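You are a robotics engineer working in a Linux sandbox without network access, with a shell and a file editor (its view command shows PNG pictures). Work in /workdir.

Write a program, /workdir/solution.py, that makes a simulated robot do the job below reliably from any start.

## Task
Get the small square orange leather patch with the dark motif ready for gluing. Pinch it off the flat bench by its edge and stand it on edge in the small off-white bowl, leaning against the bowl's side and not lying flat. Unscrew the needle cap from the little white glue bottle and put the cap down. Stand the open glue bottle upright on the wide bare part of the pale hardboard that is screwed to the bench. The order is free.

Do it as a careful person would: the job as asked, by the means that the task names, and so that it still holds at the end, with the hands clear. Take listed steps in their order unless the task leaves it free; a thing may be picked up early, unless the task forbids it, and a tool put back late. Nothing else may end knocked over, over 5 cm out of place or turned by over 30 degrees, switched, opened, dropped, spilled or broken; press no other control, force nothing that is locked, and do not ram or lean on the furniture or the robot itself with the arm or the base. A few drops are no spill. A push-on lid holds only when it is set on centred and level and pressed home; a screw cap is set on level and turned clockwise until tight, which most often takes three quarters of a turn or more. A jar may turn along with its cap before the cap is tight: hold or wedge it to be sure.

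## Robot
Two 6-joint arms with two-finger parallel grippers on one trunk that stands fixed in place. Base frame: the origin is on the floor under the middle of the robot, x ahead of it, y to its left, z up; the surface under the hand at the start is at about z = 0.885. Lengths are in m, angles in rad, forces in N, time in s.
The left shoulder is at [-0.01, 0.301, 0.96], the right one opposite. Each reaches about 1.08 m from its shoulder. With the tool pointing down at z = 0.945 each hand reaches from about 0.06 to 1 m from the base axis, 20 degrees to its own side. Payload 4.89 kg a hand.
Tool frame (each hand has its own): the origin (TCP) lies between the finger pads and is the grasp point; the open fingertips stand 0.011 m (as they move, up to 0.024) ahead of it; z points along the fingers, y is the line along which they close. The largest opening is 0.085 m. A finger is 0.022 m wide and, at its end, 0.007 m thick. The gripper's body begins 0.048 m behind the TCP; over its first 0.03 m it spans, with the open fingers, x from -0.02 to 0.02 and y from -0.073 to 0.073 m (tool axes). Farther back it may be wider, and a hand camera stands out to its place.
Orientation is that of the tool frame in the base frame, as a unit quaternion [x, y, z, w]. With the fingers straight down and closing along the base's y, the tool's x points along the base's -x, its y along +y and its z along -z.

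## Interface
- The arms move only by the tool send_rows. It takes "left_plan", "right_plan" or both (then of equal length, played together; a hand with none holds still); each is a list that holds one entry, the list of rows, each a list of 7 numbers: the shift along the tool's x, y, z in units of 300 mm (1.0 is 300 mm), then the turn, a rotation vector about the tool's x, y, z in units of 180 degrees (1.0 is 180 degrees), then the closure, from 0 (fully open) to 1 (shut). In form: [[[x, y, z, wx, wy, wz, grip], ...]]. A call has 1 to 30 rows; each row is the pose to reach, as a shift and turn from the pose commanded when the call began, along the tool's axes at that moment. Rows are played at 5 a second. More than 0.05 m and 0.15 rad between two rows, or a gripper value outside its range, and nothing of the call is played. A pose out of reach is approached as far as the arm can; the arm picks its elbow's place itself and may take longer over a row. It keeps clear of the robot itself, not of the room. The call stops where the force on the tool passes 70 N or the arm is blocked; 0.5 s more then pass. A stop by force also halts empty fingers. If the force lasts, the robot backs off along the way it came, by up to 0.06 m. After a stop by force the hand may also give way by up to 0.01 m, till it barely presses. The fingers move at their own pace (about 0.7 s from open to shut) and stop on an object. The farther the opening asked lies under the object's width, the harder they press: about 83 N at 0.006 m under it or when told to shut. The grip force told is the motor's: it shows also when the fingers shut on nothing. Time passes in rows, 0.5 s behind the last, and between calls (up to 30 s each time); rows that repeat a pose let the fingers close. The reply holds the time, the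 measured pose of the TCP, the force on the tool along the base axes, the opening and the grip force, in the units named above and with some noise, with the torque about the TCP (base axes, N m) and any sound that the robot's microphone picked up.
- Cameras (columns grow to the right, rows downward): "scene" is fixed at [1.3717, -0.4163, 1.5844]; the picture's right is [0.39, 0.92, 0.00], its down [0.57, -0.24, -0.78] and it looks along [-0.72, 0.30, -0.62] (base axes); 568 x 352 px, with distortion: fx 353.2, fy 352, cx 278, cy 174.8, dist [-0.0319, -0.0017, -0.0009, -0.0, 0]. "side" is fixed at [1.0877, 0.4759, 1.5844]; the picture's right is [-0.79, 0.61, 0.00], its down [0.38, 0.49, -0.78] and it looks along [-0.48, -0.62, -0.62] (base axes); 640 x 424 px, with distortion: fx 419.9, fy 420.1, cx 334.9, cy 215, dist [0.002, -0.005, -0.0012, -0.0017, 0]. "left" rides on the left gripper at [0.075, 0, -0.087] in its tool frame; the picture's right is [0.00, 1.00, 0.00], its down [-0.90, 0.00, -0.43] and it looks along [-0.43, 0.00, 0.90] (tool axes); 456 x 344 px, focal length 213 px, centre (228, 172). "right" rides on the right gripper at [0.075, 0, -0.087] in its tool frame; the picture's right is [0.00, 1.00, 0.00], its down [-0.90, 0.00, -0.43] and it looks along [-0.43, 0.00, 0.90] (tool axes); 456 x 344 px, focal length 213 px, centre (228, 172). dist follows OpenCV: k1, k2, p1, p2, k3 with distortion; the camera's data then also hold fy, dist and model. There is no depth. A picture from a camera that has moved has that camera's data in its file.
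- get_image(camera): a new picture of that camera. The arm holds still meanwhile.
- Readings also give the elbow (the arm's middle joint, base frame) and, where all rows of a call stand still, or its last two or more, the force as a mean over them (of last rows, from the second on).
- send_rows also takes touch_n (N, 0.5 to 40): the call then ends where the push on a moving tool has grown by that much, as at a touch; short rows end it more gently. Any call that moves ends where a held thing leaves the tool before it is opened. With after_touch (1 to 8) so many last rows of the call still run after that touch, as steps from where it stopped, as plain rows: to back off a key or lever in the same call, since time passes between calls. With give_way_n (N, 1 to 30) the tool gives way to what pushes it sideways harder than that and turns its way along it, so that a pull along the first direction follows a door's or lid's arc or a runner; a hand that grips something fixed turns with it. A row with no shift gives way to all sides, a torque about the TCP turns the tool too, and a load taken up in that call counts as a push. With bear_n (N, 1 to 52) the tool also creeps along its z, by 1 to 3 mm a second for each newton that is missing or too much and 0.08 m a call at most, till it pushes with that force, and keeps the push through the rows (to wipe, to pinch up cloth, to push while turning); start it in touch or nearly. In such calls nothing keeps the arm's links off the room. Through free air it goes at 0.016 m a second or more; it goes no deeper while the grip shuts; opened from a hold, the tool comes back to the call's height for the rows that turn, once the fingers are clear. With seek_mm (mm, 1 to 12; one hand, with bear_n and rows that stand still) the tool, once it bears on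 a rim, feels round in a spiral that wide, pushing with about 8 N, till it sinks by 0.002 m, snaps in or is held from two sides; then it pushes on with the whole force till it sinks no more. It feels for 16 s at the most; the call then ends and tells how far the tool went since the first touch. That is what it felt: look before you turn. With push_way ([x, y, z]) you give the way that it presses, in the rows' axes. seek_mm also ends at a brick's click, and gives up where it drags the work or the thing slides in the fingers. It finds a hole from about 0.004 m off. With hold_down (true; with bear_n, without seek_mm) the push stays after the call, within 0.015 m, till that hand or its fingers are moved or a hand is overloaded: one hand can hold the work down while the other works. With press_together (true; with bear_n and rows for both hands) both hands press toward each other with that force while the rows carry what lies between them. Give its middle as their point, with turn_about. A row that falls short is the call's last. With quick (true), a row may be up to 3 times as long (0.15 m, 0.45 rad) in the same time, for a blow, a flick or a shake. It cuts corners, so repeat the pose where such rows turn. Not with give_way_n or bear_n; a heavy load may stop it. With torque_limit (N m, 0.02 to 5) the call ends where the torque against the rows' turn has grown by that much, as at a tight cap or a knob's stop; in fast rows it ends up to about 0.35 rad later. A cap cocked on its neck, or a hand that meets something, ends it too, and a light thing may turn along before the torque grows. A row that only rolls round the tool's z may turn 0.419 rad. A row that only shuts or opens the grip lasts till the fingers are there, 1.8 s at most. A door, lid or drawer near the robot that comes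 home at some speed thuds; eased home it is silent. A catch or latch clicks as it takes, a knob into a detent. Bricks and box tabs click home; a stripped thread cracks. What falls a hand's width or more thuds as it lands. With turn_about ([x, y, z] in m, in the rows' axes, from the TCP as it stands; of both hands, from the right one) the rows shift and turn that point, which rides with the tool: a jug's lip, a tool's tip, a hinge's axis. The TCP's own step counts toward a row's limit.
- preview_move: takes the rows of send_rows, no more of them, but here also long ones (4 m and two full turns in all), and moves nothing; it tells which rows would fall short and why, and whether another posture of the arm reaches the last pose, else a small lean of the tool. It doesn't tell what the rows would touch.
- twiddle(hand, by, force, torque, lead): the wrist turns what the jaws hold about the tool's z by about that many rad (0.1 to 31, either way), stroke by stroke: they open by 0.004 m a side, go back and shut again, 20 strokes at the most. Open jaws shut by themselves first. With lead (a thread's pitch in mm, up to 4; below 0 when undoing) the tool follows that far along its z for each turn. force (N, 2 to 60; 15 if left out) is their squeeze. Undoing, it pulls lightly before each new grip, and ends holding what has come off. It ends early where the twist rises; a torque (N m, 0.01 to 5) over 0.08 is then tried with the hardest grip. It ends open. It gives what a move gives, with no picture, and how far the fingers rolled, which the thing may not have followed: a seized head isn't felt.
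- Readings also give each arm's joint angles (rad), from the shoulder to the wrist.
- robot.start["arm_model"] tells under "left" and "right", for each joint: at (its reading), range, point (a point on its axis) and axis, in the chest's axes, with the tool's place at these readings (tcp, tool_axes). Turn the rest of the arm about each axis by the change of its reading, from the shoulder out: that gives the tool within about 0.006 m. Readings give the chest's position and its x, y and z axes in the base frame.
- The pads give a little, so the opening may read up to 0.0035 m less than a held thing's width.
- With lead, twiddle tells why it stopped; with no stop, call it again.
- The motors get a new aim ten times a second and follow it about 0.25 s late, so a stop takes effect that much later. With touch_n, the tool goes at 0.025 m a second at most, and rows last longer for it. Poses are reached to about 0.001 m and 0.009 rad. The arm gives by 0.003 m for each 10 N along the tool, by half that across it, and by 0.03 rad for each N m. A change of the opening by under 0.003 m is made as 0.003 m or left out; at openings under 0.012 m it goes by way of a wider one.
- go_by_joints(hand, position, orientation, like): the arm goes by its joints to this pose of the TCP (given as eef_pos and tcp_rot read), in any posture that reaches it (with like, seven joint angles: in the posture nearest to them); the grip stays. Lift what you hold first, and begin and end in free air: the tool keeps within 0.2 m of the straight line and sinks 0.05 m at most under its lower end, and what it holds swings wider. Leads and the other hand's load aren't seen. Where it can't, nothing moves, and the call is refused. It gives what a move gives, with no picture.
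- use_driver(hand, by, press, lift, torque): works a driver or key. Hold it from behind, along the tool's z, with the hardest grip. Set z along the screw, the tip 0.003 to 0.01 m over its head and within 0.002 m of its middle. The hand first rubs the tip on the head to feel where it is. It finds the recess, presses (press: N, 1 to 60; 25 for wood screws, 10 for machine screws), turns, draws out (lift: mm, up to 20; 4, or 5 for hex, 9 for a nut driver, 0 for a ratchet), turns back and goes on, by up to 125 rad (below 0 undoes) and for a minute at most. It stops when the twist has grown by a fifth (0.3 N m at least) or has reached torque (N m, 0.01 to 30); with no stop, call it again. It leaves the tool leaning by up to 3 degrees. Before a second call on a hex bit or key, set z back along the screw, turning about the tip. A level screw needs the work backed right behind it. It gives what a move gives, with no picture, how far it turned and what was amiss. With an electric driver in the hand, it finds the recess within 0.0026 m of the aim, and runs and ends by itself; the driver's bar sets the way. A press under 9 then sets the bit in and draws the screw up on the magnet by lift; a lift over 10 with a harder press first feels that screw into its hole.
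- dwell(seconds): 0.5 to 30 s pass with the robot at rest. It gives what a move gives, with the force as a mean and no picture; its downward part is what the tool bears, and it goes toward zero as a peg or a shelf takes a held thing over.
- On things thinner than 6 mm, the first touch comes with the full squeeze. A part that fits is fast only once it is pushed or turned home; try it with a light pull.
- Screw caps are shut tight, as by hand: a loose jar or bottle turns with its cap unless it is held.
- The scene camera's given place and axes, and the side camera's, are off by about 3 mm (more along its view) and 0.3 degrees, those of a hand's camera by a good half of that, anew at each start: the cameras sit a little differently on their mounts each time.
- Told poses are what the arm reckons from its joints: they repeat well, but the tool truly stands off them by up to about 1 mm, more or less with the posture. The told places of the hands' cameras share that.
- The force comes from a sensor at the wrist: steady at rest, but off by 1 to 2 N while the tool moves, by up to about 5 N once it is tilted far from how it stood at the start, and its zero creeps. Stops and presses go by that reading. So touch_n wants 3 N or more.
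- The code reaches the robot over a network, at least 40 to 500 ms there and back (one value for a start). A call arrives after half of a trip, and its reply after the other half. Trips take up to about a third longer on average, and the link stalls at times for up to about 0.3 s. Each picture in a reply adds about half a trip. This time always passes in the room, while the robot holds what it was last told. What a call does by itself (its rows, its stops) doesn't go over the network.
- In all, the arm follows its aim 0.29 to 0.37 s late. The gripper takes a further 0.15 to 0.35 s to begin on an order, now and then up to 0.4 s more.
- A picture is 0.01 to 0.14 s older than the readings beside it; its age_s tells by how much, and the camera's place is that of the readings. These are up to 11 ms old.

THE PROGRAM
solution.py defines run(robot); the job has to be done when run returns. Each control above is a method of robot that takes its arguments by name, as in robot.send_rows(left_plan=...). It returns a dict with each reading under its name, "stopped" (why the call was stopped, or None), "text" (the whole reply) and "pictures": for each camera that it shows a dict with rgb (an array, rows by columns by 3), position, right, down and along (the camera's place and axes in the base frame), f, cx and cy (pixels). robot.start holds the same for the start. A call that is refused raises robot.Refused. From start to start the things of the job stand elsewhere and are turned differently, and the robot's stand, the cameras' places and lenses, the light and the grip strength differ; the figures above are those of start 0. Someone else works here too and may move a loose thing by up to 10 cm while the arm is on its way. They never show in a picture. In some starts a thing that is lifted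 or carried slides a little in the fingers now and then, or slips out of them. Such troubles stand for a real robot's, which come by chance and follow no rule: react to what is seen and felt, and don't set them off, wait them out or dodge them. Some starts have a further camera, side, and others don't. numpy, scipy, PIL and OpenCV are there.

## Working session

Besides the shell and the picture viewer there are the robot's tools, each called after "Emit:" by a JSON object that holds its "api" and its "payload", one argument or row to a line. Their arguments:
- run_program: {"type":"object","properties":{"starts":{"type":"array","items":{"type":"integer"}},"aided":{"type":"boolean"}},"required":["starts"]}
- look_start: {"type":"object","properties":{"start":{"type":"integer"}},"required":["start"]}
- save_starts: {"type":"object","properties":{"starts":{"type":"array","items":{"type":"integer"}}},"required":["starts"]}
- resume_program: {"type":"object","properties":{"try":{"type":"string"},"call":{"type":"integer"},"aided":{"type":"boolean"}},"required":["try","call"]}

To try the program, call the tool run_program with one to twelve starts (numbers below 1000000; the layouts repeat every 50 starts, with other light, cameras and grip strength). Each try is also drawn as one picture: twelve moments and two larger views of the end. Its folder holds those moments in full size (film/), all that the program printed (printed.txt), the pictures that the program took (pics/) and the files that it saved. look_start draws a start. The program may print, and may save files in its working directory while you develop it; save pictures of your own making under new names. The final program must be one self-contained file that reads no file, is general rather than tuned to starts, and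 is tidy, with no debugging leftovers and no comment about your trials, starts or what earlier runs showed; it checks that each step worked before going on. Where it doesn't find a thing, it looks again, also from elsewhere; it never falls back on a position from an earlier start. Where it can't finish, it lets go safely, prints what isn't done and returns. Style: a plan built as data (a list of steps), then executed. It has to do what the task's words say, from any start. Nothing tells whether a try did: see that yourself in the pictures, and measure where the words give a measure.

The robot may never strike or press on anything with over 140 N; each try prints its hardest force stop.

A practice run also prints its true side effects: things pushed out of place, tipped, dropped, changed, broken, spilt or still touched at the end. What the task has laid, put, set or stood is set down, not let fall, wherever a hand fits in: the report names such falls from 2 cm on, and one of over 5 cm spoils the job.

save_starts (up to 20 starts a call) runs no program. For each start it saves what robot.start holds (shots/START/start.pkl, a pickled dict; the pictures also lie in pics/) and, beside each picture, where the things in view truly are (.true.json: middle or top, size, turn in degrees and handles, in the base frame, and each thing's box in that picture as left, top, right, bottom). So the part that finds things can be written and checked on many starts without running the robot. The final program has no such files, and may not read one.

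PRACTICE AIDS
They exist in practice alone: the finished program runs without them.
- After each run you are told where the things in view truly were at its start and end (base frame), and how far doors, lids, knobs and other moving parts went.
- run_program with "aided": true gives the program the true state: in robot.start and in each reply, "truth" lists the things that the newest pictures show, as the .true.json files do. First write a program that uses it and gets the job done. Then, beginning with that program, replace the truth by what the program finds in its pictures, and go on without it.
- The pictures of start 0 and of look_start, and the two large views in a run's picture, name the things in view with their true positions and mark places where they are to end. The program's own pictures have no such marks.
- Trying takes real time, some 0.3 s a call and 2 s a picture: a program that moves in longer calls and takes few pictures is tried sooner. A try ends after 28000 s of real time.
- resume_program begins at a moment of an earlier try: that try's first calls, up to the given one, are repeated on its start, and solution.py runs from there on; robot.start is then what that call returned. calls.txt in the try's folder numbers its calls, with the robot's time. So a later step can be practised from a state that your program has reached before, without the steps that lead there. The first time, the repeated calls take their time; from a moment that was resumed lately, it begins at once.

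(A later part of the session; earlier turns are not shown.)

```bash
cd /workdir && cat p1_core.py
```

```text
"""Gets the leather patch and the glue bottle ready for gluing.

The left hand stands the bottle on the hardboard and holds it there while the
right hand unscrews the cap and sets it down. Then one hand pinches the patch
by its edges and leans it against the side of the bowl. Everything is found
with the hand cameras. Lengths are in m and angles in degrees.
"""
from collections import namedtuple
from contextlib import suppress
from itertools import takewhile

import cv2
import numpy as np
from scipy import ndimage, optimize
from scipy.spatial.transform import Rotation

UP = np.array([0.0, 0.0, 1.0])

# The surfaces and the things on them.
BENCH_Z, BOARD_Z, MAT_Z = 0.885, 0.888, 0.890
PATCH_LENGTH, PATCH_WIDTH = 0.0485, 0.0415
BOWL_RADIUS, BOWL_RIM_Z, BOWL_FLOOR_Z = 0.038, BENCH_Z + 0.035, BENCH_Z + 0.0045
RIM_RADIUS = 0.0367
RIM_CONTACT = 0.0253  # from the bowl's middle to a patch whose sides rest on the rim
BOTTLE_WIDTH, CAP_WIDTH, CAP_FOOT = 0.030, 0.0185, 0.058

# The hand, in its own frame.
FULL_OPENING = 0.085
PAD_CORNER = np.array([-0.011, 0.0, 0.0215])
CAMERA_PLACE = np.array([0.075, 0.0, -0.087])
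CAMERA_PITCH = 25.4
HAND_BALLS = np.array([  # x, y, z, radius
    [0.0, 0.0, -0.075, 0.030], [0.0, 0.0, -0.125, 0.040], [0.0, 0.0, -0.180, 0.040],
    [0.0, 0.050, -0.065, 0.022], [0.0, -0.050, -0.065, 0.022],
    [0.0, 0.040, -0.030, 0.020], [0.0, -0.040, -0.030, 0.020],
    [0.0, 0.030, -0.005, 0.014], [0.0, -0.030, -0.005, 0.014],
    [0.004, 0.028, 0.013, 0.010], [0.004, -0.028, 0.013, 0.010],
    [0.081, 0.0, -0.099, 0.022], [-0.044, 0.0, -0.103, 0.026]])
LINK_RADIUS = 0.055
SHOULDER_REACH = 0.19  # the shoulder swings round at the height of the bench's top
TRAVEL_Z, CARRY_Z = 1.04, 0.982


class Trouble(Exception):
    """A step did not work out."""


# ---------------------------------------------------------------- geometry

def vec(x, y, z=0.0):
    return np.array([x, y, z], float)


def flat(heading):
    """Level unit vector with this heading."""
    return vec(np.cos(np.radians(heading)), np.sin(np.radians(heading)))


def heading_of(v):
    return np.degrees(np.arctan2(v[1], v[0]))


def at_height(p, z):
    return vec(p[0], p[1], z)


def apart(a, b):
    """Level distance between two points."""
    return np.hypot(a[0] - b[0], a[1] - b[1])


def spin(rotvec):
    return cv2.Rodrigues(np.asarray(rotvec, float))[0]


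def turn_between(a, b):
    """Rotation vector, in the axes a, that leads to the axes b."""
    return Rotation.from_matrix(a.T @ b).as_rotvec()


def tool_axes(heading, tilt=0.0):
    """Fingers down, then leant towards the heading; the camera is behind."""
    return (spin(UP * np.radians(heading)) @ spin([0.0, -np.radians(tilt), 0.0])
            @ np.diag([-1.0, 1.0, -1.0]))


def viewpoint(point, heading, tilt, distance, above=10.0):
    """Tool pose whose camera sees the point so many degrees above its middle."""
    axes = tool_axes(heading, tilt)
    ray = tool_axes(heading, tilt + CAMERA_PITCH - above)[:, 2]
    return point - distance * ray - axes @ CAMERA_PLACE, axes


# ---------------------------------------------------------------- the arms

# What a hand holds: its width, and the pose to take it back to if it can't be set down anywhere.
Load = namedtuple("Load", "width home")


class Arm:
    """One arm: its kinematics, its moves and its camera."""

    JOINTS = [0, 1, 3, 4, 5, 6]

    def __init__(self, robot, side, readings):
        self.robot, self.side, self.readings = robot, side, readings
        model = robot.start["arm_model"][side]
        chest = np.array(readings["chest position"])
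        self.rest = np.array(model["at"])
        self.limits = np.array(model["range"])[self.JOINTS]
        self.points = np.array(model["point"]) + chest
        self.pivots = np.array(model["axis"])
        self.rest_tcp = np.array(model["tcp"]) + chest
        self.rest_axes = Rotation.from_matrix(np.array(model["tool_axes"]).T).as_matrix()
        self.base = self.points[0]
        self.bench_edge = 0.17
        self.mount = np.zeros(3)
        self.closure = 0.0
        self.aim = self.pose
        self.load = None

    def read(self, name):
        return np.array(self.readings[f"{self.side}_{name}"])

    @property
    def pose(self):
        return self.read("eef_pos"), Rotation.from_quat(self.read("tcp_rot")).as_matrix()

    def bearing(self, point):
        return heading_of(point - self.base)

    def holds(self):
        """Whether the jaws still bear on something as wide as what they took."""
        opening, asked = self.read("gripper_width"), (1 - self.closure) * FULL_OPENING
        bearing = self.read("gripper_force") > 2.5 or opening > asked + 0.001
        return bool(self.load and bearing and abs(opening - self.load.width) < 0.004)

    def forward(self, angles):
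        """Tool pose, and a point and the direction of each joint's axis."""
        turn, shift, points, pivots = np.eye(3), np.zeros(3), [], []
        for j in self.JOINTS:
            points.append(turn @ self.points[j] + shift)
            pivots.append(turn @ self.pivots[j])
            step = spin(self.pivots[j] * (angles[j] - self.rest[j]))
            shift = shift + turn @ (self.points[j] - step @ self.points[j])
            turn = turn @ step
        return turn @ self.rest_tcp + shift, turn @ self.rest_axes, np.array(points), np.array(pivots)

    def solve(self, place, axes):
        """Joint angles for a pose in the usual posture, or None if out of reach."""
        angles = self.rest.copy()
        angles[0] += self.pivots[0, 2] * np.radians(self.bearing(place) - self.bearing(self.rest_tcp))
        for _ in range(50):
            tcp, now, points, pivots = self.forward(angles)
            off = np.r_[place - tcp, 0.3 * now @ turn_between(now, axes)]
            if np.linalg.norm(off) < 2e-4:
                break
            jac = np.vstack([np.cross(pivots, tcp - points).T, 0.3 * pivots.T])
            step = np.linalg.solve(jac.T @ jac + 1e-4 * np.eye(6), jac.T @ off)
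            angles[self.JOINTS] += step / max(1.0, 2.5 * np.abs(step).max())
            angles[3] = max(angles[3], 0.1)
            angles[5] = np.clip(angles[5], 0.2, np.pi - 0.2)
        else:
            return None
        angles[6] = (angles[6] + np.pi) % (2 * np.pi) - np.pi
        used = angles[self.JOINTS]
        inside = np.all(used > self.limits[:, 0] + 0.06) and np.all(used < self.limits[:, 1] - 0.06)
        shoulder = self.base[0] + SHOULDER_REACH * np.sin(min(-angles[0], np.pi / 2))
        camera_meets_wrist = angles[5] > 2.62 and abs(np.sin(angles[6])) > 0.9
        usable = inside and 0.3 < angles[3] < 2.6 and shoulder < self.bench_edge and not camera_meets_wrist
        return angles if usable else None

    def room(self, place, axes, obstacles=()):
        """Least gap that a pose leaves to the bench, the trunk and upright
        cylinders (middle, radius, top); negative if the arm can't take the pose."""
        angles = self.solve(place, axes)
        if angles is None:
            return -1.0
        joints = self.forward(angles)[2]
        links = np.vstack([np.linspace(joints[k], joints[k + 1], 4) for k in (2, 3, 4)])
        balls = np.vstack([place + HAND_BALLS[:, :3] @ axes.T, links])
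        radii = np.r_[HAND_BALLS[:, 3], np.full(len(links), LINK_RADIUS)]
        gaps = [links[:, 2].min() - LINK_RADIUS - MAT_Z]
        trunk = [(self.base, 0.11, 1.1), (self.base * vec(1, -1, 1), 0.27, 1.5), (vec(-0.1, 0), 0.04, 2.0)]
        for middle, radius, top in [*trunk, *obstacles]:
            beside = np.maximum(np.hypot(*(balls - middle)[:, :2].T) - radius, 0)
            gaps.append(np.min(np.hypot(beside, np.maximum(balls[:, 2] - top, 0)) - radii))
        return min(gaps)

    def rows(self, start, poses):
        place, axes = start
        return [np.r_[axes.T @ (p - place) / 0.3, turn_between(axes, a) / np.pi, self.closure].tolist()
                for p, a in poses]

    def can_follow(self, poses):
        reply = self.robot.preview_move(**{f"{self.side}_plan": [self.rows(self.pose, poses)]})
        return "fall short" not in reply["text"]

    def send(self, rows, **options):
        try:
            reply = self.robot.send_rows(**{f"{self.side}_plan": [rows]}, **options)
        except self.robot.Refused as refusal:
            raise Trouble(f"a move was refused: {refusal}") from refusal
        self.readings.update(reply)
        return reply["stopped"]

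    def move(self, place=None, axes=None, step=0.04, turn=0.12, hold=1, strained=False, **options):
        """Straight move that eases in and out; returns why it was stopped, if it was.
        A strained arm gives way, so its rows start from the last aim, not the reading."""
        begin = start, start_axes = self.aim if strained else self.pose
        place = start if place is None else place
        axes = start_axes if axes is None else axes
        swing = turn_between(start_axes, axes)
        count = int(max(np.linalg.norm(place - start) / step, np.linalg.norm(swing) / turn)) + 1
        pace = np.ones(count) if count < 3 else np.r_[0.3, 0.7, np.ones(count - 1), 0.6, 0.25]
        shares = np.r_[np.cumsum(pace) / pace.sum(), np.ones(hold)]
        poses = [(start + s * (place - start), start_axes @ spin(s * swing)) for s in shares]
        for first in range(0, len(poses), 24):
            part = poses[first:first + 24]
            stopped = self.send(self.rows(begin, part), **options)
            if stopped:
                self.aim = self.pose
                return stopped
            self.aim = begin = part[-1]
        return None

    def go(self, place=None, axes=None, **options):
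        """A move that has to arrive. A light grip can flutter and stop it: it then goes on, once."""
        stopped = self.move(place, axes, **options)
        if stopped and "touch_n" not in options and self.holds():
            stopped = self.move(place, axes, **options)
        (here, now), (aim, wanted) = self.pose, self.aim
        if stopped or np.linalg.norm(here - aim) > 0.012 or np.linalg.norm(turn_between(now, wanted)) > 0.07:
            raise Trouble(f"the {self.side} hand did not get where it should: {stopped or 'it fell short'}")

    def shift(self, by, **options):
        self.go(self.pose[0] + by, **options)

    def travel(self, place, axes, height=TRAVEL_Z):
        """Go to a pose by way of a safe height, rolling the way the wrist allows."""
        goal = self.solve(place, axes)
        if goal is None:
            raise Trouble(f"a pose is out of the {self.side} arm's reach")
        here = self.pose[0]
        if here[2] < height - 0.005:
            self.go(at_height(here, height))
        over = at_height(place, max(place[2], height))
        now = self.read("joint angles")
        if abs(goal[6] - now[6]) > 1.5:
            self.go((self.pose[0] + over) / 2, self.forward((goal + now) / 2)[1], hold=0)
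        self.go(over, axes)
        if over[2] > place[2]:
            self.go(place, axes)

    def touch_down(self, z, spare, force=3.0):
        """Lower until something bears the hand, expected with the TCP at height z."""
        here = self.pose[0]
        if here[2] > z + spare + 0.002:
            if self.move(at_height(here, z + spare), step=0.005, hold=0, touch_n=force + 3):
                return True
        return bool(self.move(at_height(here, z - spare), step=0.0012, hold=0, touch_n=force))

    def jaws(self, opening):
        self.closure = float(np.clip(1 - opening / FULL_OPENING, 0, 1))
        self.send([[0.0] * 6 + [self.closure]])

    def grasp(self, opening, load):
        """Close on a thing, let the jaws settle and tell whether they hold it."""
        self.jaws(opening)
        self.load = load
        self.send([[0.0] * 6 + [self.closure]] * 3)
        return self.holds()

    def release(self, opening):
        self.jaws(opening)
        self.load = None

    def look(self):
        picture = self.robot.get_image(camera=self.side)["pictures"][self.side]
        return View(picture, self.pose, self.read("gripper_width"), self.mount)

    def park(self):
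        place = self.base + vec(0.34, 0.04 * np.sign(self.base[1]), 0.24)
        if np.linalg.norm(self.pose[0] - place) > 0.02:
            self.travel(place, tool_axes(0))

    def let_go(self):
        """Set down what the hand holds, open it and draw it back."""
        if self.holds() and self.load.home:
            place, axes = self.load.home
            with suppress(Trouble):
                if apart(self.pose[0], place) > 0.01:
                    self.travel(place + UP * 0.03, axes, CARRY_Z)
                self.go(at_height(place, min(self.pose[0][2], place[2] + 0.01)), axes, step=0.01)
        if self.holds():
            self.move(at_height(self.pose[0], BENCH_Z + 0.01), step=0.002, hold=0, touch_n=3)
        if self.load:
            self.release(self.load.width + 0.012)
        place, axes = self.pose
        if place[2] < TRAVEL_Z - 0.005:
            self.move(place - axes[:, 2] * 0.06, step=0.01)
```

```bash
cd /workdir && cat p2_vision.py
```

```text
# ---------------------------------------------------------------- pictures

def fingertip(opening):
    """How far the fingertips stand ahead of the TCP."""
    return 0.0232 - 0.0122 * (opening / FULL_OPENING) ** 3


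def chain(points):
    """A line through the points, as short pieces with two ends each."""
    return np.stack([points[..., :-1, :], points[..., 1:, :]], -2)


def stretch(a, b, count=10, margin=0.1):
    """The pieces of a straight edge, without its rounded ends."""
    return chain(a + np.linspace(margin, 1 - margin, count + 1)[:, None] * (b - a))


def circle(middle, radius, count=48):
    angles = np.linspace(0, 2 * np.pi, count + 1)
    return chain(middle + radius * np.c_[np.cos(angles), np.sin(angles), 0 * angles])


class View:
    """A hand camera's picture. Its colours are kept as logarithms, whose
    differences hardly change with the light, and the own fingers are blanked."""

    def __init__(self, picture, pose, opening, mount):
        self.pose, self.opening = pose, opening
        self.eye = np.array(picture["position"]) + pose[1] @ mount
        self.axes = np.array([picture["right"], picture["down"], picture["along"]])
        self.focus, self.centre = picture["f"], np.array([picture["cx"], picture["cy"]]) - 0.5
        rgb = cv2.GaussianBlur(picture["rgb"].astype(np.float32), (0, 0), 0.7)
        self.grey = np.sqrt(rgb.mean(2) / np.percentile(rgb.mean(2), 70))
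        rgb[self.hand_mask(rgb.shape[:2])] = np.nan
        self.rgb, self.colour = rgb, np.log(rgb + 8)
        red, green, self.blue = np.ascontiguousarray(self.colour.transpose(2, 0, 1))
        self.warm = red - self.blue
        self.leather = red - green + 0.4 * self.warm

    def hand_mask(self, shape):
        place, axes = self.pose
        inner, tip = self.opening / 2, fingertip(self.opening)
        parts = [[(0.011, inner, inner + 0.007, tip), (0.011, inner, inner + 0.008, tip - 0.038)],
                 [(0.007, inner, inner + 0.016, tip - 0.007), (0.008, inner, inner + 0.018, tip - 0.038)],
                 [(0.014, inner + 0.003, inner + 0.020, tip - 0.036), (0.020, 0.012, 0.085, -0.062)],
                 [(0.020, 0.0, 0.040, -0.052), (0.036, 0.0, 0.040, -0.066)]]
        mask = np.zeros(shape, np.uint8)
        for part in parts:
            for side in (1, -1):
                corners = [(x, side * y, z) for half, near, far, z in part
                           for x in (half, -half) for y in (near, far)]
                pixels = self.project(place + np.array(corners) @ axes.T)
                cv2.fillConvexPoly(mask, cv2.convexHull(np.round(pixels).astype(np.int32)), 1)
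        return cv2.dilate(mask, np.ones((3, 3))) > 0

    def project(self, points):
        seen = (points - self.eye) @ self.axes.T
        return self.centre + self.focus * seen[..., :2] / np.maximum(seen[..., 2:], 1e-3)

    def trace(self, outline):
        """Middle and outward normal, in pixels, of each piece of an outline
        that runs anticlockwise as the camera sees it."""
        ends = self.project(outline)
        way = ends[..., 1, :] - ends[..., 0, :]
        return ends.mean(-2), way[..., ::-1] * (-1, 1) / (np.linalg.norm(way, axis=-1)[..., None] + 1e-9)

    @staticmethod
    def sample(image, pixels):
        """The image at these pixels; nan where nothing is seen."""
        count = pixels.size // 2
        spots = np.resize(pixels.astype(np.float32), (count // 1024 + 1, 1024, 2))
        values = cv2.remap(image, spots, None, cv2.INTER_LINEAR, borderValue=(np.nan,) * 3)
        return values.reshape(-1, *image.shape[2:])[:count].reshape(pixels.shape[:-1] + image.shape[2:])

    def step(self, image, pixels, outward):
        """The image just inside an outline, less the image just outside it."""
        return self.sample(image, pixels - outward) - self.sample(image, pixels + outward)


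# Each of these tells how clearly an edge of its kind runs through the pixels; 1 is clear.

def finger_edge(view, pixels, outward):
    return -view.step(view.grey, pixels, outward) / 0.12


def mat_edge(view, pixels, outward):
    return -view.step(view.warm, pixels, outward) / 0.15


def patch_edge(view, pixels, outward):
    clarity = view.step(view.leather, pixels, outward) / 0.14
    return np.where(clarity > 1, 1 + np.linalg.norm(view.step(view.rgb, pixels, outward), axis=-1) / 5, clarity)


def rim_edge(view, pixels, outward):
    sides = view.sample(view.blue, pixels - 2 * outward) + view.sample(view.blue, pixels + 2 * outward)
    return (view.sample(view.blue, pixels) - sides / 2) / 0.08


def bottle_edge(view, pixels, outward):
    def change(way):
        red, green, blue = np.moveaxis(view.step(view.colour, pixels, way), -1, 0)
        return np.sqrt(green ** 2 + 6 * (red - green) ** 2 + 6 * (blue - green) ** 2)

    return (change(outward) - change(outward[..., ::-1] * (1, -1))) / 0.14


def merit(views, outlines, edge, gap=1.5):
    """How well each of many outlines lies on edges; unseen pieces count as none."""
    total = 0.0
    for view in views:
        pixels, outward = view.trace(outlines(view))
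        total += np.nan_to_num(np.clip(edge(view, pixels, gap * outward), -0.5, 1)).mean(-1)
    return total / len(views)


def snap(views, outline, guess, scale, edge, reach=4.0):
    """Fit the values of outline(values, view) to the edges near it. They may stray
    from the guess by about the scale. Also tells the share of the outline found."""
    guess, values = np.array(guess, float), np.array(guess, float)
    for span in (reach, reach * 0.7, 2.0, 1.5):
        offsets, marks = np.arange(-span, span + 0.01, 0.2), []
        for view in views:
            pixels, outward = view.trace(outline(values, view))
            clarity = edge(view, pixels[:, None] + offsets[:, None] * outward[:, None], outward[:, None])
            seen = np.isfinite(clarity[:, np.abs(offsets) < 1]).all(1)
            clarity = np.nan_to_num(clarity) * (1 - 0.3 * (offsets / span) ** 2)
            weight = np.clip(clarity.max(1), 0, 1) * seen
            marks.append((pixels + offsets[clarity.argmax(1), None] * outward, outward, weight))
        weight = np.concatenate([mark[2] for mark in marks])

        def misses(trial):
            return np.concatenate([((view.project(outline(trial, view)).mean(-2) - mark[0]) * mark[1]).sum(1)
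                                   for view, mark in zip(views, marks)])

        def cost(stray):
            off = weight * misses(guess + scale * stray) / (0.25 * span)
            return np.r_[0.25 * span * np.sign(off) * np.sqrt(np.log1p(off ** 2)), stray]

        values = guess + scale * optimize.least_squares(cost, (values - guess) / scale, max_nfev=12).x
    return values, np.mean((np.abs(misses(values)) < 1.0) & (weight > 0.5))


def grid(middle, half_x, half_y, pitch):
    xs, ys = (np.arange(-half, half + pitch / 2, pitch) for half in (half_x, half_y))
    return middle + np.stack(np.meshgrid(xs, ys, [0.0], indexing="ij"), -1)[:, :, 0]


def peaks(score, count, size=9):
    """Indices of the highest local maxima of a map."""
    tops = np.argwhere(score == ndimage.maximum_filter(score, size))
    return [tuple(top) for top in tops[np.argsort(-score[tuple(tops.T)])[:count]]]


def measure_mount(view):
    """How far the camera sits from its told place, by where it sees the fingers; or None.
    A fourth value takes up the blur, which makes the fingers look stouter or slimmer."""
    place, axes = view.pose
    inner, tip = view.opening / 2, fingertip(view.opening)

    def outline(values, _):
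        pieces = []
        for side in (1, -1):
            near, far = side * (inner - values[3]), side * (inner + 0.007 + values[3])
            half, end = 0.011 + values[3], tip + values[3]
            corners = np.array([(half, far, end - 0.006), (half, far, end), (half, near, end),
                                (-half, near, end), (-half, near, end - 0.03)])[::side]
            pieces += [stretch(a, b, 6, 0.2) for a, b in zip(corners, corners[1:])]
        return place + (np.concatenate(pieces) - values[:3]) @ axes.T

    trials = grid(vec(0, 0), 0.006, 0.006, 0.001).reshape(-1, 3)
    score = merit([view], lambda v: outline(np.zeros(4), v) - (trials @ axes.T)[:, None, None], finger_edge)
    values, share = snap([view], outline, [*trials[score.argmax()], 0], np.r_[[0.003] * 3, 0.0003], finger_edge)
    return values[:3] if share > 0.85 else None


# ---------------------------------------------------------------- finding things

def find_mat_corner(view):
    """The near right corner of the grey cutting mat, or None."""
    places = grid(vec(0.55, -0.28, MAT_Z), 0.30, 0.30, 0.004)
    warm = view.sample(view.warm, view.project(places))
    score = 0.0
    for axis in (0, 1):
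        drop = np.nan_to_num(np.clip((np.roll(warm, 2, axis) - np.roll(warm, -2, axis)) / 0.2, 0, 1))
        drop = ndimage.uniform_filter1d(drop, 25, 1 - axis, mode="constant")
        score = score + np.roll(drop, -13, 1 - axis) - 0.5 * np.roll(drop, 13, 1 - axis)

    def outline(values, _):
        corner = vec(*values, MAT_Z)
        return np.concatenate([stretch(corner + vec(0, 0.15), corner, 20),
                               stretch(corner, corner + vec(0.1, 0), 20)])

    best = peaks(score, 1)[0]
    (x, y), share = snap([view], outline, places[best][:2], np.array([0.01, 0.01]), mat_edge)
    return vec(x, y, MAT_Z) if score[best] > 1.55 and share > 0.8 else None


def is_bare(view, middle, radius):
    """Whether only plain, pale board is seen around a place."""
    places = grid(middle, radius, radius, 0.003)
    pixels = view.project(places[np.linalg.norm(places - middle, axis=-1) < radius])
    tint = view.sample(view.leather, pixels)
    odd = sum(np.abs(view.step(view.blue, pixels, np.array(way))) for way in ((1.5, 0), (0, 1.5))) > 0.2
    return np.mean(odd | ~(np.abs(tint - np.nanmedian(tint)) < 0.15)) < 0.04


# Height and radius along the parts of the bottle.
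BODY = np.array([(0.003, 0.015), (0.049, 0.015), (0.053, 0.0135), (0.056, 0.0105)])
CAPPED = (BODY, np.array([(0.059, 0.0093), (0.068, 0.0093)]), np.array([(0.070, 0.0062), (0.080, 0.002)]))
UNCAPPED = (BODY, np.array([(0.059, 0.007), (0.066, 0.007)]))


def bottle_outline(foot, view, parts):
    """Outline of an upright bottle, or of one at each of many feet, as this view sees it."""
    sight = view.eye - foot
    rise, distance = sight[..., 2:], np.linalg.norm(sight[..., :2], axis=-1, keepdims=True)
    facing = np.arctan2(sight[..., 1:2], sight[..., :1])

    def line(height, radius, angle):
        offsets = np.broadcast_arrays(radius * np.cos(facing + angle), radius * np.sin(facing + angle), height)
        return chain(foot[..., None, :] + np.stack(offsets, -1))

    pieces = [line(0.0015, 0.0138, np.linspace(-1.0, 1.0, 7))]
    for part in parts:
        height = np.linspace(part[0, 0], part[-1, 0], int(np.ptp(part[:, 0]) / 0.003) + 2)
        radius = np.interp(height, *part.T)
        grazing = np.arccos(np.clip((radius + np.gradient(radius, height) * (rise - height)) / distance, -0.95, 0.95))
        pieces += [line(height, radius, grazing), line(height, radius, -grazing)[..., ::-1, :]]
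    return np.concatenate(pieces, -3)


def plain_white(view, feet):
    """How white and free of any pattern the body of a bottle at each foot would be."""
    across = np.cross(UP, view.eye - feet)
    across *= 0.007 / np.linalg.norm(across, axis=-1, keepdims=True)
    body = np.arange(0.008, 0.053, 0.004)[:, None] * UP
    colour = np.array([view.sample(view.colour, view.project((feet + side * across)[:, None] + body))
                       for side in (-1, 0, 1)])
    shoulder = colour[:, :, -3:]
    white = 0.6 + shoulder.mean(-1) - np.nanmedian(view.colour[::8, ::8]) - 3 * np.ptp(shoulder, axis=-1)
    pattern = np.abs(np.diff(colour, 2, axis=2)).mean(-1) / 0.12
    return (np.nan_to_num(np.clip(white, -0.5, 1)).mean((0, 2))
            - np.nan_to_num(np.minimum(pattern, 1.5), nan=0.5).mean((0, 2)))


def find_bottle(views, around, half, parts):
    """The foot of the upright bottle within a square around a place, or None."""
    places = grid(around, half, half, min(np.linalg.norm(around - view.eye) for view in views) / 100)
    places = places.reshape(-1, 3)
    white = np.min([plain_white(view, places) for view in views], 0)
    likely = np.argsort(-white)[:3000]
    score = merit(views, lambda view: bottle_outline(places[likely], view, parts), bottle_edge) + 0.4 * white[likely]
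    (x, y), share = snap(views, lambda v, view: bottle_outline(vec(*v, around[2]), view, parts),
                         places[likely[score.argmax()], :2], np.array([0.01, 0.01]), bottle_edge, 3.0)
    return vec(x, y, around[2]) if score.max() + share > 1.05 else None


def find_held_bottle(view, foot):
    """The foot of the bottle in the hand, which may have slid down from where it was; or None."""
    trials = np.concatenate([grid(foot - UP * drop, 0.003, 0.003, 0.0015).reshape(-1, 3)
                             for drop in np.arange(-0.004, 0.03, 0.001)])
    score = merit([view], lambda _: bottle_outline(trials, view, CAPPED), bottle_edge)
    seen, share = snap([view], lambda v, _: bottle_outline(v, view, CAPPED),
                       trials[score.argmax()], np.full(3, 0.002), bottle_edge, 3.0)
    return seen if share > 0.35 else None


def mouth_is_open(view, foot):
    """Whether the dark inside of the bottle shows from above."""
    mouth = view.sample(view.blue, view.project(grid(foot + UP * 0.066, 0.005, 0.005, 0.001)))
    shoulder = view.sample(view.blue, view.trace(circle(foot + UP * 0.052, 0.012))[0])
    return np.nanmedian(shoulder) - np.nanpercentile(mouth, 15) > 0.3


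def rims(view, around, half):
    """The likeliest places of the bowl's rim, a bright ring with grey inside it:
    each with how well it fits and the share of the ring that is seen."""
    around, ring = at_height(around, BOWL_RIM_Z), circle(vec(0, 0), RIM_RADIUS, 32)
    places = grid(around, half, half, np.linalg.norm(around - view.eye) / 150)

    def score_of(middles):
        pixels, outward = view.trace(middles[:, None, None] + ring)
        bright = np.clip(rim_edge(view, pixels, outward), -0.5, 1)
        greyer = np.clip(-view.step(view.warm, pixels, 4 * outward) / 0.12, -0.5, 1)
        return np.nan_to_num(bright + greyer).sum(-1) / np.maximum(np.isfinite(bright + greyer).sum(-1), 22)

    score = np.array([score_of(row) for row in places])
    for peak in peaks(score, 3):
        (x, y, radius), share = snap([view], lambda v, _: circle(vec(v[0], v[1], BOWL_RIM_Z), v[2]),
                                     [*places[peak][:2], RIM_RADIUS], np.array([0.005, 0.005, 0.001]), rim_edge, 3.0)
        if abs(radius - RIM_RADIUS) < 0.002:
            yield vec(x, y, BOWL_RIM_Z), score[peak], share


def find_bowl(view, around, half):
    """The middle of the bowl's rim within a square around a place, or None.
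    The wider the search, the better the fit has to be."""
    middle, fit, share = max(rims(view, around, half), key=lambda rim: 0.2 * rim[1] + rim[2], default=(None, 0, 0))
    return middle if 0.2 * fit + share > 0.65 + 1.4 * half else None


def bowl_is_at(view, bowl):
    """Whether the bowl, which may be half hidden, is still in its place."""
    return any(fit + share > 1.25 and apart(middle, bowl) < 0.005 for middle, fit, share in rims(view, bowl, 0.008))


# The columns of axes run along the patch, across it and out of its upper face.
# Its front and back edge are not quite square to its sides: skews are their slopes.
Patch = namedtuple("Patch", "middle axes skews")


def patch_axes(heading, slope=0.0):
    """Axes of a patch whose front points to the heading and dips by the slope."""
    return spin(UP * np.radians(heading)) @ spin([0.0, np.radians(slope), 0.0])


def patch_outline(middle, axes, skews=(0.0, 0.0), length=PATCH_LENGTH, width=PATCH_WIDTH):
    front, back = np.multiply(skews, width)
    corners = np.array([(length - front, -width), (length + front, width),
                        (back - length, width), (-back - length, -width)]) / 2 @ axes[:, :2].T
    return middle + np.concatenate([stretch(corners[k - 1], corners[k]) for k in range(4)])


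def find_flat_patch(view, around, half, allowed):
    """The patch, lying either face up within a square around a place; or None."""
    z = around[2] + 0.0015
    places = grid(at_height(around, z), half + 0.04, half + 0.04, 0.004)
    tint = view.sample(view.leather, view.project(places))
    seen = np.isfinite(tint)
    near, far = (ndimage.uniform_filter(np.nan_to_num(tint), size)
                 / (ndimage.uniform_filter(seen * 1.0, size) + 1e-6) for size in (9, 19))
    score, places = np.where(seen & allowed(places), near - far, -1)[10:-10, 10:-10], places[10:-10, 10:-10]
    headings, nudges = np.arange(0, 180, 6.0), grid(vec(0, 0), 0.006, 0.006, 0.002).reshape(-1, 3)
    shapes = np.array([patch_outline(vec(0, 0), patch_axes(heading)) for heading in headings])
    for peak in peaks(score, 8):
        if score[peak] < 0.03:
            break
        middles = places[peak] + nudges
        fits = merit([view], lambda _: middles[:, None, None, None] + shapes, patch_edge, 2.0)
        nudge, turn = np.unravel_index(fits.argmax(), fits.shape)
        (x, y, heading, *skews, length, width), share = snap(
            [view], lambda v, _: patch_outline(vec(v[0], v[1], z), patch_axes(v[2]), v[3:5], *v[5:]),
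            [*middles[nudge, :2], headings[turn], 0, 0, PATCH_LENGTH, PATCH_WIDTH],
            np.array([0.005, 0.005, 10, 0.06, 0.06, 0.005, 0.005]), patch_edge, 5.0)
        if width > length:
            heading, skews, length, width = heading + 90, (0, 0), width, length
        if share > 0.8 and abs(length - PATCH_LENGTH) < 0.004 and abs(width - PATCH_WIDTH) < 0.0035:
            return Patch(vec(x, y, around[2] + 0.001), patch_axes(heading), tuple(skews))
    return None


def find_held_patch(view, held):
    """Where the patch now sits in the tool's frame, given how it was taken; or None.
    It can slide between the pads and swing about the line from one pad to the other."""
    place, axes = view.pose

    def shifted(values):
        swing = spin([0.0, np.radians(values[3]), 0.0])
        middle = PAD_CORNER + swing @ (held.middle + held.axes @ values[:3] - PAD_CORNER)
        return Patch(middle, swing @ held.axes @ spin(UP * np.radians(values[4])), held.skews)

    def outline(values, _):
        patch = shifted(values)
        face = patch_outline(patch.middle + patch.axes[:, 2] * 0.001, patch.axes, patch.skews, PATCH_LENGTH - 0.0007)
        return place + face @ axes.T

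    trials = [(slide, side, 0, swing, 0) for slide in np.arange(-0.009, 0.01, 0.003)
              for side in (-0.002, 0, 0.002) for swing in range(-24, 25, 6)]
    fits = merit([view], lambda _: np.array([outline(trial, _) for trial in trials]), patch_edge, 2.0)
    values, share = snap([view], outline, trials[np.argmax(fits - 0.001 * np.abs(trials)[:, 3])],
                         np.array([0.004, 0.002, 0.0003, 6, 3]), patch_edge, 5.0)
    if abs(values[3]) < 4:  # so small a swing hardly shows, and is more likely none
        values[3] *= 0.3
    return shifted(values) if share > 0.56 else None


def leather_in_bowl(view, bowl):
    """Whether something of the patch's colour shows inside the bowl's rim."""
    places = grid(bowl, 0.033, 0.033, 0.0015)
    tint = view.sample(view.leather, view.project(places[np.linalg.norm(places - bowl, axis=-1) < 0.033]))
    return np.mean(tint > np.nanpercentile(tint, 20) + 0.3) > 0.04


def find_leaning_patch(view, bowl):
    """Heading and slope of the patch if it stands on its edge against the bowl's side, or None."""
    def outline(values, _):
        heading, slope, back, side, roll, *skews = values
        axes = patch_axes(heading, slope)
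        foot = at_height(bowl, BOWL_FLOOR_Z + 0.001) - flat(heading) * back + axes[:, 1] * side
        return patch_outline(foot - axes[:, 0] * PATCH_LENGTH / 2, axes @ spin(UP * np.radians(roll)), skews)

    trials = [(heading, slope, RIM_CONTACT - (BOWL_RIM_Z - BOWL_FLOOR_Z) / np.tan(np.radians(slope)), 0, 0, 0, 0)
              for heading in range(0, 360, 8) for slope in range(40, 81, 4)]
    fits = merit([view], lambda _: np.array([outline(trial, _) for trial in trials]), patch_edge, 2.5)
    values, share = snap([view], outline, trials[fits.argmax()],
                         np.array([8, 6, 0.003, 0.002, 3, 0.05, 0.05]), patch_edge, 5.0)
    return values[:2] if share > 0.6 else None
```

```bash
cd /workdir && sed -n 1,320p p3_job.py
```

```text
# ---------------------------------------------------------------- the workplace

# Places are taken from the mat's corner, once that is found.
SPOTS = [vec(0.10, -0.075), vec(0.125, -0.075), vec(0.10, -0.10), vec(0.15, -0.075)]
CAP_BESIDE = vec(0.08, 0.0)
BOTTLE_AREAS = [vec(0.36, 0.38), vec(0.17, 0.42), vec(0.17, 0.12), vec(0.12, -0.08)]
LEVER_PUNCH = vec(0.19, -0.37)
BARE_ROUTE = [vec(0.30, 0.425), vec(0.17, 0.425), vec(0.04, 0.425), vec(0.04, 0.21), vec(0.04, 0.0)]
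STRIP_MIDDLE, BENCH_EDGE = -0.17, -0.316

LOOKOUTS = [("right", 0.35, -0.33), ("left", 0.35, 0.15), ("right", 0.35, -0.08), ("right", 0.45, -0.45),
            ("left", 0.35, 0.40), ("right", 0.55, -0.20), ("left", 0.55, 0.15)]
HOLD_HEADING = -58
PINCH_TILT, PINCH_BEHIND, STAND_SLOPE, LEAST_SLOPE = 55, 0.015, 77.5, 58


class Job:
    """The two arms, and what is known of the things."""

    def __init__(self, robot):
        readings = dict(robot.start)
        self.left, self.right = Arm(robot, "left", readings), Arm(robot, "right", readings)
        self.arms = (self.right, self.left)
        self.arm = self.right
        self.corner = self.spot = self.bottle = self.bowl = self.bowl_home = self.patch = self.held = None
        self.capped, self.cap_set_down, self.bowl_filled, self.lean_heading = True, False, False, None
        self.failed_pinches, self.failed_leans = [], []

    @property
    def bottle_parts(self):
        return CAPPED if self.capped else UNCAPPED

    def use(self, arm):
        """Work with this arm, with the other one out of its way."""
        (self.left if arm is self.right else self.right).park()
        self.arm = arm
        return arm

    def on_surface(self, point):
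        x, y, _ = point - self.corner
        return at_height(point, BENCH_Z if x < -0.012 or y < -0.2 else MAT_Z if min(x, y) > 0 else BOARD_Z)

    def in_front(self, points):
        """Whether places lie on the bare strip of the bench or on the near part of the boards."""
        x, y, _ = np.moveaxis(points - self.corner, -1, 0)
        return x < np.where((y > -0.19) & (y < 0.63), 0.14, -0.02)

    def obstacles(self, bowl=True):
        things = [(self.corner + LEVER_PUNCH, 0.08, 1.45), (self.spot + CAP_BESIDE / 2, 0.07, 0.99)]
        return things + [(self.bowl, BOWL_RADIUS, BOWL_RIM_Z)] * bowl

    def lookouts(self):
        """Views of the bench from above, from one place after another."""
        for side, x, y in LOOKOUTS:
            arm = self.use(getattr(self, side))
            arm.travel(vec(x, y, 1.28), tool_axes(0))
            yield arm.look()


def check_cameras(job):
    for arm in job.arms:
        job.use(arm).jaws(0.05)
        for outward in (0.2, 0.05, 0.32):
            arm.travel(vec(0.36, outward * np.sign(arm.base[1]), TRAVEL_Z), tool_axes(0, -25))
            mount = measure_mount(arm.look())
            if mount is not None:
                arm.mount = arm.mount + mount
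                break


def find_spot(job):
    job.corner = next((corner for corner in map(find_mat_corner, job.lookouts()) if corner is not None), None)
    if job.corner is None:
        raise Trouble("the cutting mat beside the hardboard is not in view")
    for arm in job.arms:
        arm.bench_edge = job.corner[0] + BENCH_EDGE
    spots = [at_height(job.corner + offset, BOARD_Z) for offset in SPOTS]
    job.use(job.right).travel(*viewpoint(spots[0] + CAP_BESIDE / 2, 0, 0, 0.3, above=12), 1.1)
    view = job.right.look()
    job.spot = next((spot for spot in spots
                     if is_bare(view, spot, 0.04) and is_bare(view, spot + CAP_BESIDE, 0.025)), None)
    if job.spot is None:
        raise Trouble("no bare place shows on the hardboard")


def spot_is_known(job):
    return job.spot is not None


# ---------------------------------------------------------------- the bottle

def locate_bottle(job):
    arm = job.use(job.left)
    last_seen = [] if job.bottle is None else [job.bottle]
    for area in last_seen + [job.corner + offset for offset in BOTTLE_AREAS]:
        views = []
        for turn in (27, -18):
            arm.travel(*viewpoint(at_height(area, 0.93), arm.bearing(area) + turn, 30, 0.33))
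            views.append(arm.look())
        job.bottle = find_bottle(views, job.on_surface(area), 0.18, job.bottle_parts)
        if job.bottle is not None:
            return
    raise Trouble("the bottle is not seen standing anywhere")


def grip_bottle(job, grasp, axes, opening):
    """Bring the left hand to the bottle, making sure on the way that it is still there."""
    arm = job.use(job.left)
    arm.jaws(0.046)
    arm.travel(grasp - axes[:, 2] * 0.1, axes)
    for back, options in ((0.06, {}), (0.035, {"step": 0.008}), (0.0, {"step": 0.005, "touch_n": 6})):
        arm.go(grasp - axes[:, 2] * back, axes, **options)
        seen = find_bottle([arm.look()], job.bottle, 0.02, job.bottle_parts)
        if seen is None or apart(seen, job.bottle) > 0.016 or abs((seen - job.bottle) @ axes[:, 1]) > 0.005:
            raise Trouble("the bottle is no longer where it was seen")
    if not arm.grasp(opening, Load(BOTTLE_WIDTH, None)):
        raise Trouble("the left hand did not get hold of the bottle")


def pick_bottle(job):
    axes = tool_axes(job.left.bearing(job.bottle) - 5, 45)
    grip_bottle(job, job.bottle + UP * 0.038 - axes[:, 2] * 0.012, axes, 0.0265)


def stand_bottle(job):
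    """Carry the bottle low over the bare parts of the mat, watching it in the hand, and set it down."""
    arm = job.left
    place, axes = arm.pose
    foot = axes.T @ (job.bottle - place)
    route = [job.corner + offset for offset in BARE_ROUTE] + [job.spot]
    route = route[np.argmin([apart(point, job.bottle) for point in route]):]
    stages = [(job.bottle + vec(-0.01, 0.005), axes, 0.01)]
    stages += [(point, tool_axes(max(arm.bearing(point) - 5, HOLD_HEADING), 45), 0.03) for point in route]
    for point, axes, step in stages:
        try:
            arm.go(at_height(point, MAT_Z + 0.022) - axes @ foot, axes, step=step)
        finally:
            expected = arm.pose[0] + arm.pose[1] @ foot
            job.bottle = job.on_surface(expected)
        seen = find_held_bottle(arm.look(), expected)
        if not arm.holds() or seen is None or expected[2] - seen[2] > 0.01:
            raise Trouble("the bottle has slipped in the hand")
    if not arm.touch_down((job.spot - axes @ foot)[2], 0.012):
        raise Trouble("the bottle did not meet the hardboard")
    release_bottle(job)


def release_bottle(job):
    job.left.release(0.046)
    job.left.shift(-job.left.pose[1][:, 2] * 0.07, step=0.01)


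def bottle_is_on_board(job):
    """Look down on the spot from three sides, which also tells whether the bottle is open.
    A lying bottle can pass for a standing one from one side, but not from all."""
    arm, views = job.use(job.right), []
    for heading in (32, -58, -148):
        arm.travel(job.spot + UP * 0.16, tool_axes(heading), 1.045)
        views.append(arm.look())
    foot = find_bottle(views, job.spot, 0.04, (BODY,))
    if foot is None or any(find_bottle([view], foot, 0.004, (BODY,)) is None for view in views):
        return False
    job.bottle, job.capped = foot, sum(mouth_is_open(view, foot) for view in views) < 2
    return apart(foot, job.spot) < 0.03


def hold_bottle(job):
    """Grip the bottle low down, which leaves room for the other hand above."""
    grasp = job.bottle - flat(HOLD_HEADING) * 0.019 + UP * 0.0285
    grip_bottle(job, grasp, tool_axes(HOLD_HEADING, 50), 0.026)


def cap_comes_off(job, grip):
    """Pull lightly. A cap that is still on its thread lifts the other hand, and then goes back to its seat."""
    left, right = job.left, job.right
    level = left.pose[0][2]
    right.move(grip + UP * 0.005, strained=True, hold=3)
    if left.pose[0][2] - level > 0.001:
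        right.move(grip, strained=True)
        if right.pose[0][2] - grip[2] < 0.002:
            return False
    if right.move(grip + UP * 0.016, step=0.004, touch_n=5):
        right.move(grip, strained=True)
        return False
    return True


def unscrew_cap(job):
    """Turn the cap stroke by stroke, until it comes off."""
    left, right = job.left, job.right
    back, forth = tool_axes(HOLD_HEADING - 40), tool_axes(HOLD_HEADING + 40)
    right.jaws(0.028)
    right.travel(job.bottle + UP * 0.135, back, 1.1)
    right.go(job.bottle + UP * 0.083, step=0.005, touch_n=6)
    for stroke in range(1, 17):
        if stroke == 9:
            left.jaws(0.024)
        if not (right.grasp(0.013, Load(CAP_WIDTH, None)) and left.holds()):
            raise Trouble("the hands do not hold the cap and the bottle")
        grip = job.bottle + UP * (0.083 + 0.0006 * min(stroke, 6))
        right.move(grip, forth, turn=0.14, strained=True, torque_limit=2)
        if cap_comes_off(job, grip):
            if not right.holds():
                raise Trouble("the cap slipped out of the hand")
            return
        right.release(0.028)
        right.move(grip, back, turn=0.14, strained=True)
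    raise Trouble("the cap does not come off")


def put_cap_down(job):
    arm = job.right
    arm.go(at_height(job.spot + CAP_BESIDE, arm.pose[0][2]), tool_axes(HOLD_HEADING), step=0.02)
    if not (arm.holds() and arm.touch_down(BOARD_Z + 0.083 - CAP_FOOT, 0.008) and arm.holds()):
        raise Trouble("the cap was not set on the hardboard")
    arm.release(0.03)
    job.cap_set_down = True
    arm.shift(UP * 0.14, step=0.015)


def bottle_is_open(job):
    return bottle_is_on_board(job) and not job.capped


def cap_was_set_down(job):
    return job.cap_set_down


# ---------------------------------------------------------------- the patch

def survey(job, patch=True):
    """Find the bowl and, if asked, the patch lying on the bench."""
    job.bowl = job.patch = None
    for view in job.lookouts():
        middle = vec(view.eye[0] + 0.15, view.eye[1], BENCH_Z)
        if job.bowl is None:
            job.bowl = find_bowl(view, middle, 0.3)
        if patch and job.patch is None:
            job.patch = find_flat_patch(view, middle, 0.3, job.in_front)
        if job.bowl is not None and (job.patch or not patch):
            return
    raise Trouble(f"the {'bowl' if job.bowl is None else 'patch'} is not seen on the bench")


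def pinch_pose(patch, heading):
    """The hand comes from behind the patch, camera up, so that the lower corners of its pads reach the bench."""
    axes = tool_axes(heading + 180, -PINCH_TILT)
    return patch.middle - UP * 0.001 - flat(heading) * PINCH_BEHIND - axes @ PAD_CORNER, axes


def over_bowl_pose(bowl, heading):
    """From here the camera sees the whole bowl past the fingers, which are tilted as for leaning the patch."""
    return at_height(bowl, 1.0) - flat(heading) * 0.025, tool_axes(heading + 180, STAND_SLOPE - PINCH_TILT)


def repeats(failures, arm, heading):
    """How often this arm has already failed in about this direction."""
    return sum(used is arm and flat(way) @ flat(heading) > 0.85 for used, way in failures)


def lean_headings(job, arm):
    """The ways that the patch can face when this arm leans it in the bowl, the easiest first."""
    options = []
    for heading in range(0, 360, 20):
        over, axes = over_bowl_pose(job.bowl, heading)
        places = [at_height(job.bowl, 0.94), at_height(job.bowl, 1.0), at_height(over, 0.94), over]
        room = min(arm.room(place, axes, job.obstacles(bowl=False)) for place in places)
        if room > 0.01:
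            roll = arm.solve(over, axes)[6]
            cost = abs(roll - arm.read("joint angles")[6]) + abs(roll) - 30 * min(room, 0.06)
            options.append((cost + repeats(job.failed_leans, arm, heading), heading))
    return [heading for _, heading in sorted(options)]


def best_pinch(job, arms, patch, failures=()):
    """The arm and the way to come at the patch that leave most room, or None."""
    options = []
    for arm in arms:
        for heading in heading_of(patch.axes[:, 0]) + np.array([0, 180]):
            place, axes = pinch_pose(patch, heading)
            poses = [(place, axes), (place + UP * 0.1, axes), (at_height(place, CARRY_Z), tool_axes(heading + 180))]
            room, failed = min(arm.room(*pose, job.obstacles()) for pose in poses), repeats(failures, arm, heading)
            if room > 0.003 and failed < 3:
                options.append((min(room, 0.025) - 0.002 * abs(arm.solve(place, axes)[6]) - 0.01 * failed,
                                arm, heading))
    return max(options, key=lambda option: option[0])[1:] if options else None


def drag_patch(job, arms):
    """Slide the patch with a fingertip to a place where there is room to pinch it."""
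    start = job.patch.middle
    goals = [start + flat(way) * length for length in (0.06, 0.12) for way in range(0, 360, 30)]
    goals = [goal for goal in goals if abs(goal[0] - job.corner[0] - STRIP_MIDDLE) < 0.12
             and min(apart(p, job.bowl) for p in np.linspace(start, goal, 9)[1:]) > min(apart(start, job.bowl), 0.08)]
    for twist, goal in [(twist, goal) for twist in (0, 50, -50) for goal in goals]:
        turn = spin(UP * np.radians(twist))
        if not best_pinch(job, arms, Patch(goal, turn @ job.patch.axes, None)):
            continue
        for arm in job.arms:
            axes, lift = tool_axes(arm.bearing(start)), UP * (fingertip(0) + 0.001)
            if min(arm.room(start + lift, axes), arm.room(goal + lift, turn @ axes)) > 0:
                job.use(arm).jaws(0.0)
                arm.travel(start + lift + UP * 0.04, axes)
                if not arm.touch_down((start + lift)[2], 0.005):
                    raise Trouble("the fingertip did not meet the patch")
                arm.go(at_height(goal, arm.pose[0][2] - 0.001), turn @ axes, step=0.004, turn=0.06, bear_n=8)
                arm.shift(UP * 0.06, step=0.01)
                return
    raise Trouble("there is no room to pinch the patch")


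def choose_pinch(job):
    """An arm that reaches the bowl too, and its way to come at the patch, which is slid aside if need be."""
    for _ in range(4):
        if apart(job.patch.middle, job.bowl) < BOWL_RADIUS:
            raise Trouble("the patch lies in the bowl")
        arms = [arm for arm in job.arms if lean_headings(job, arm)]
        choice = best_pinch(job, arms, job.patch, job.failed_pinches)
        if choice:
            return choice
```

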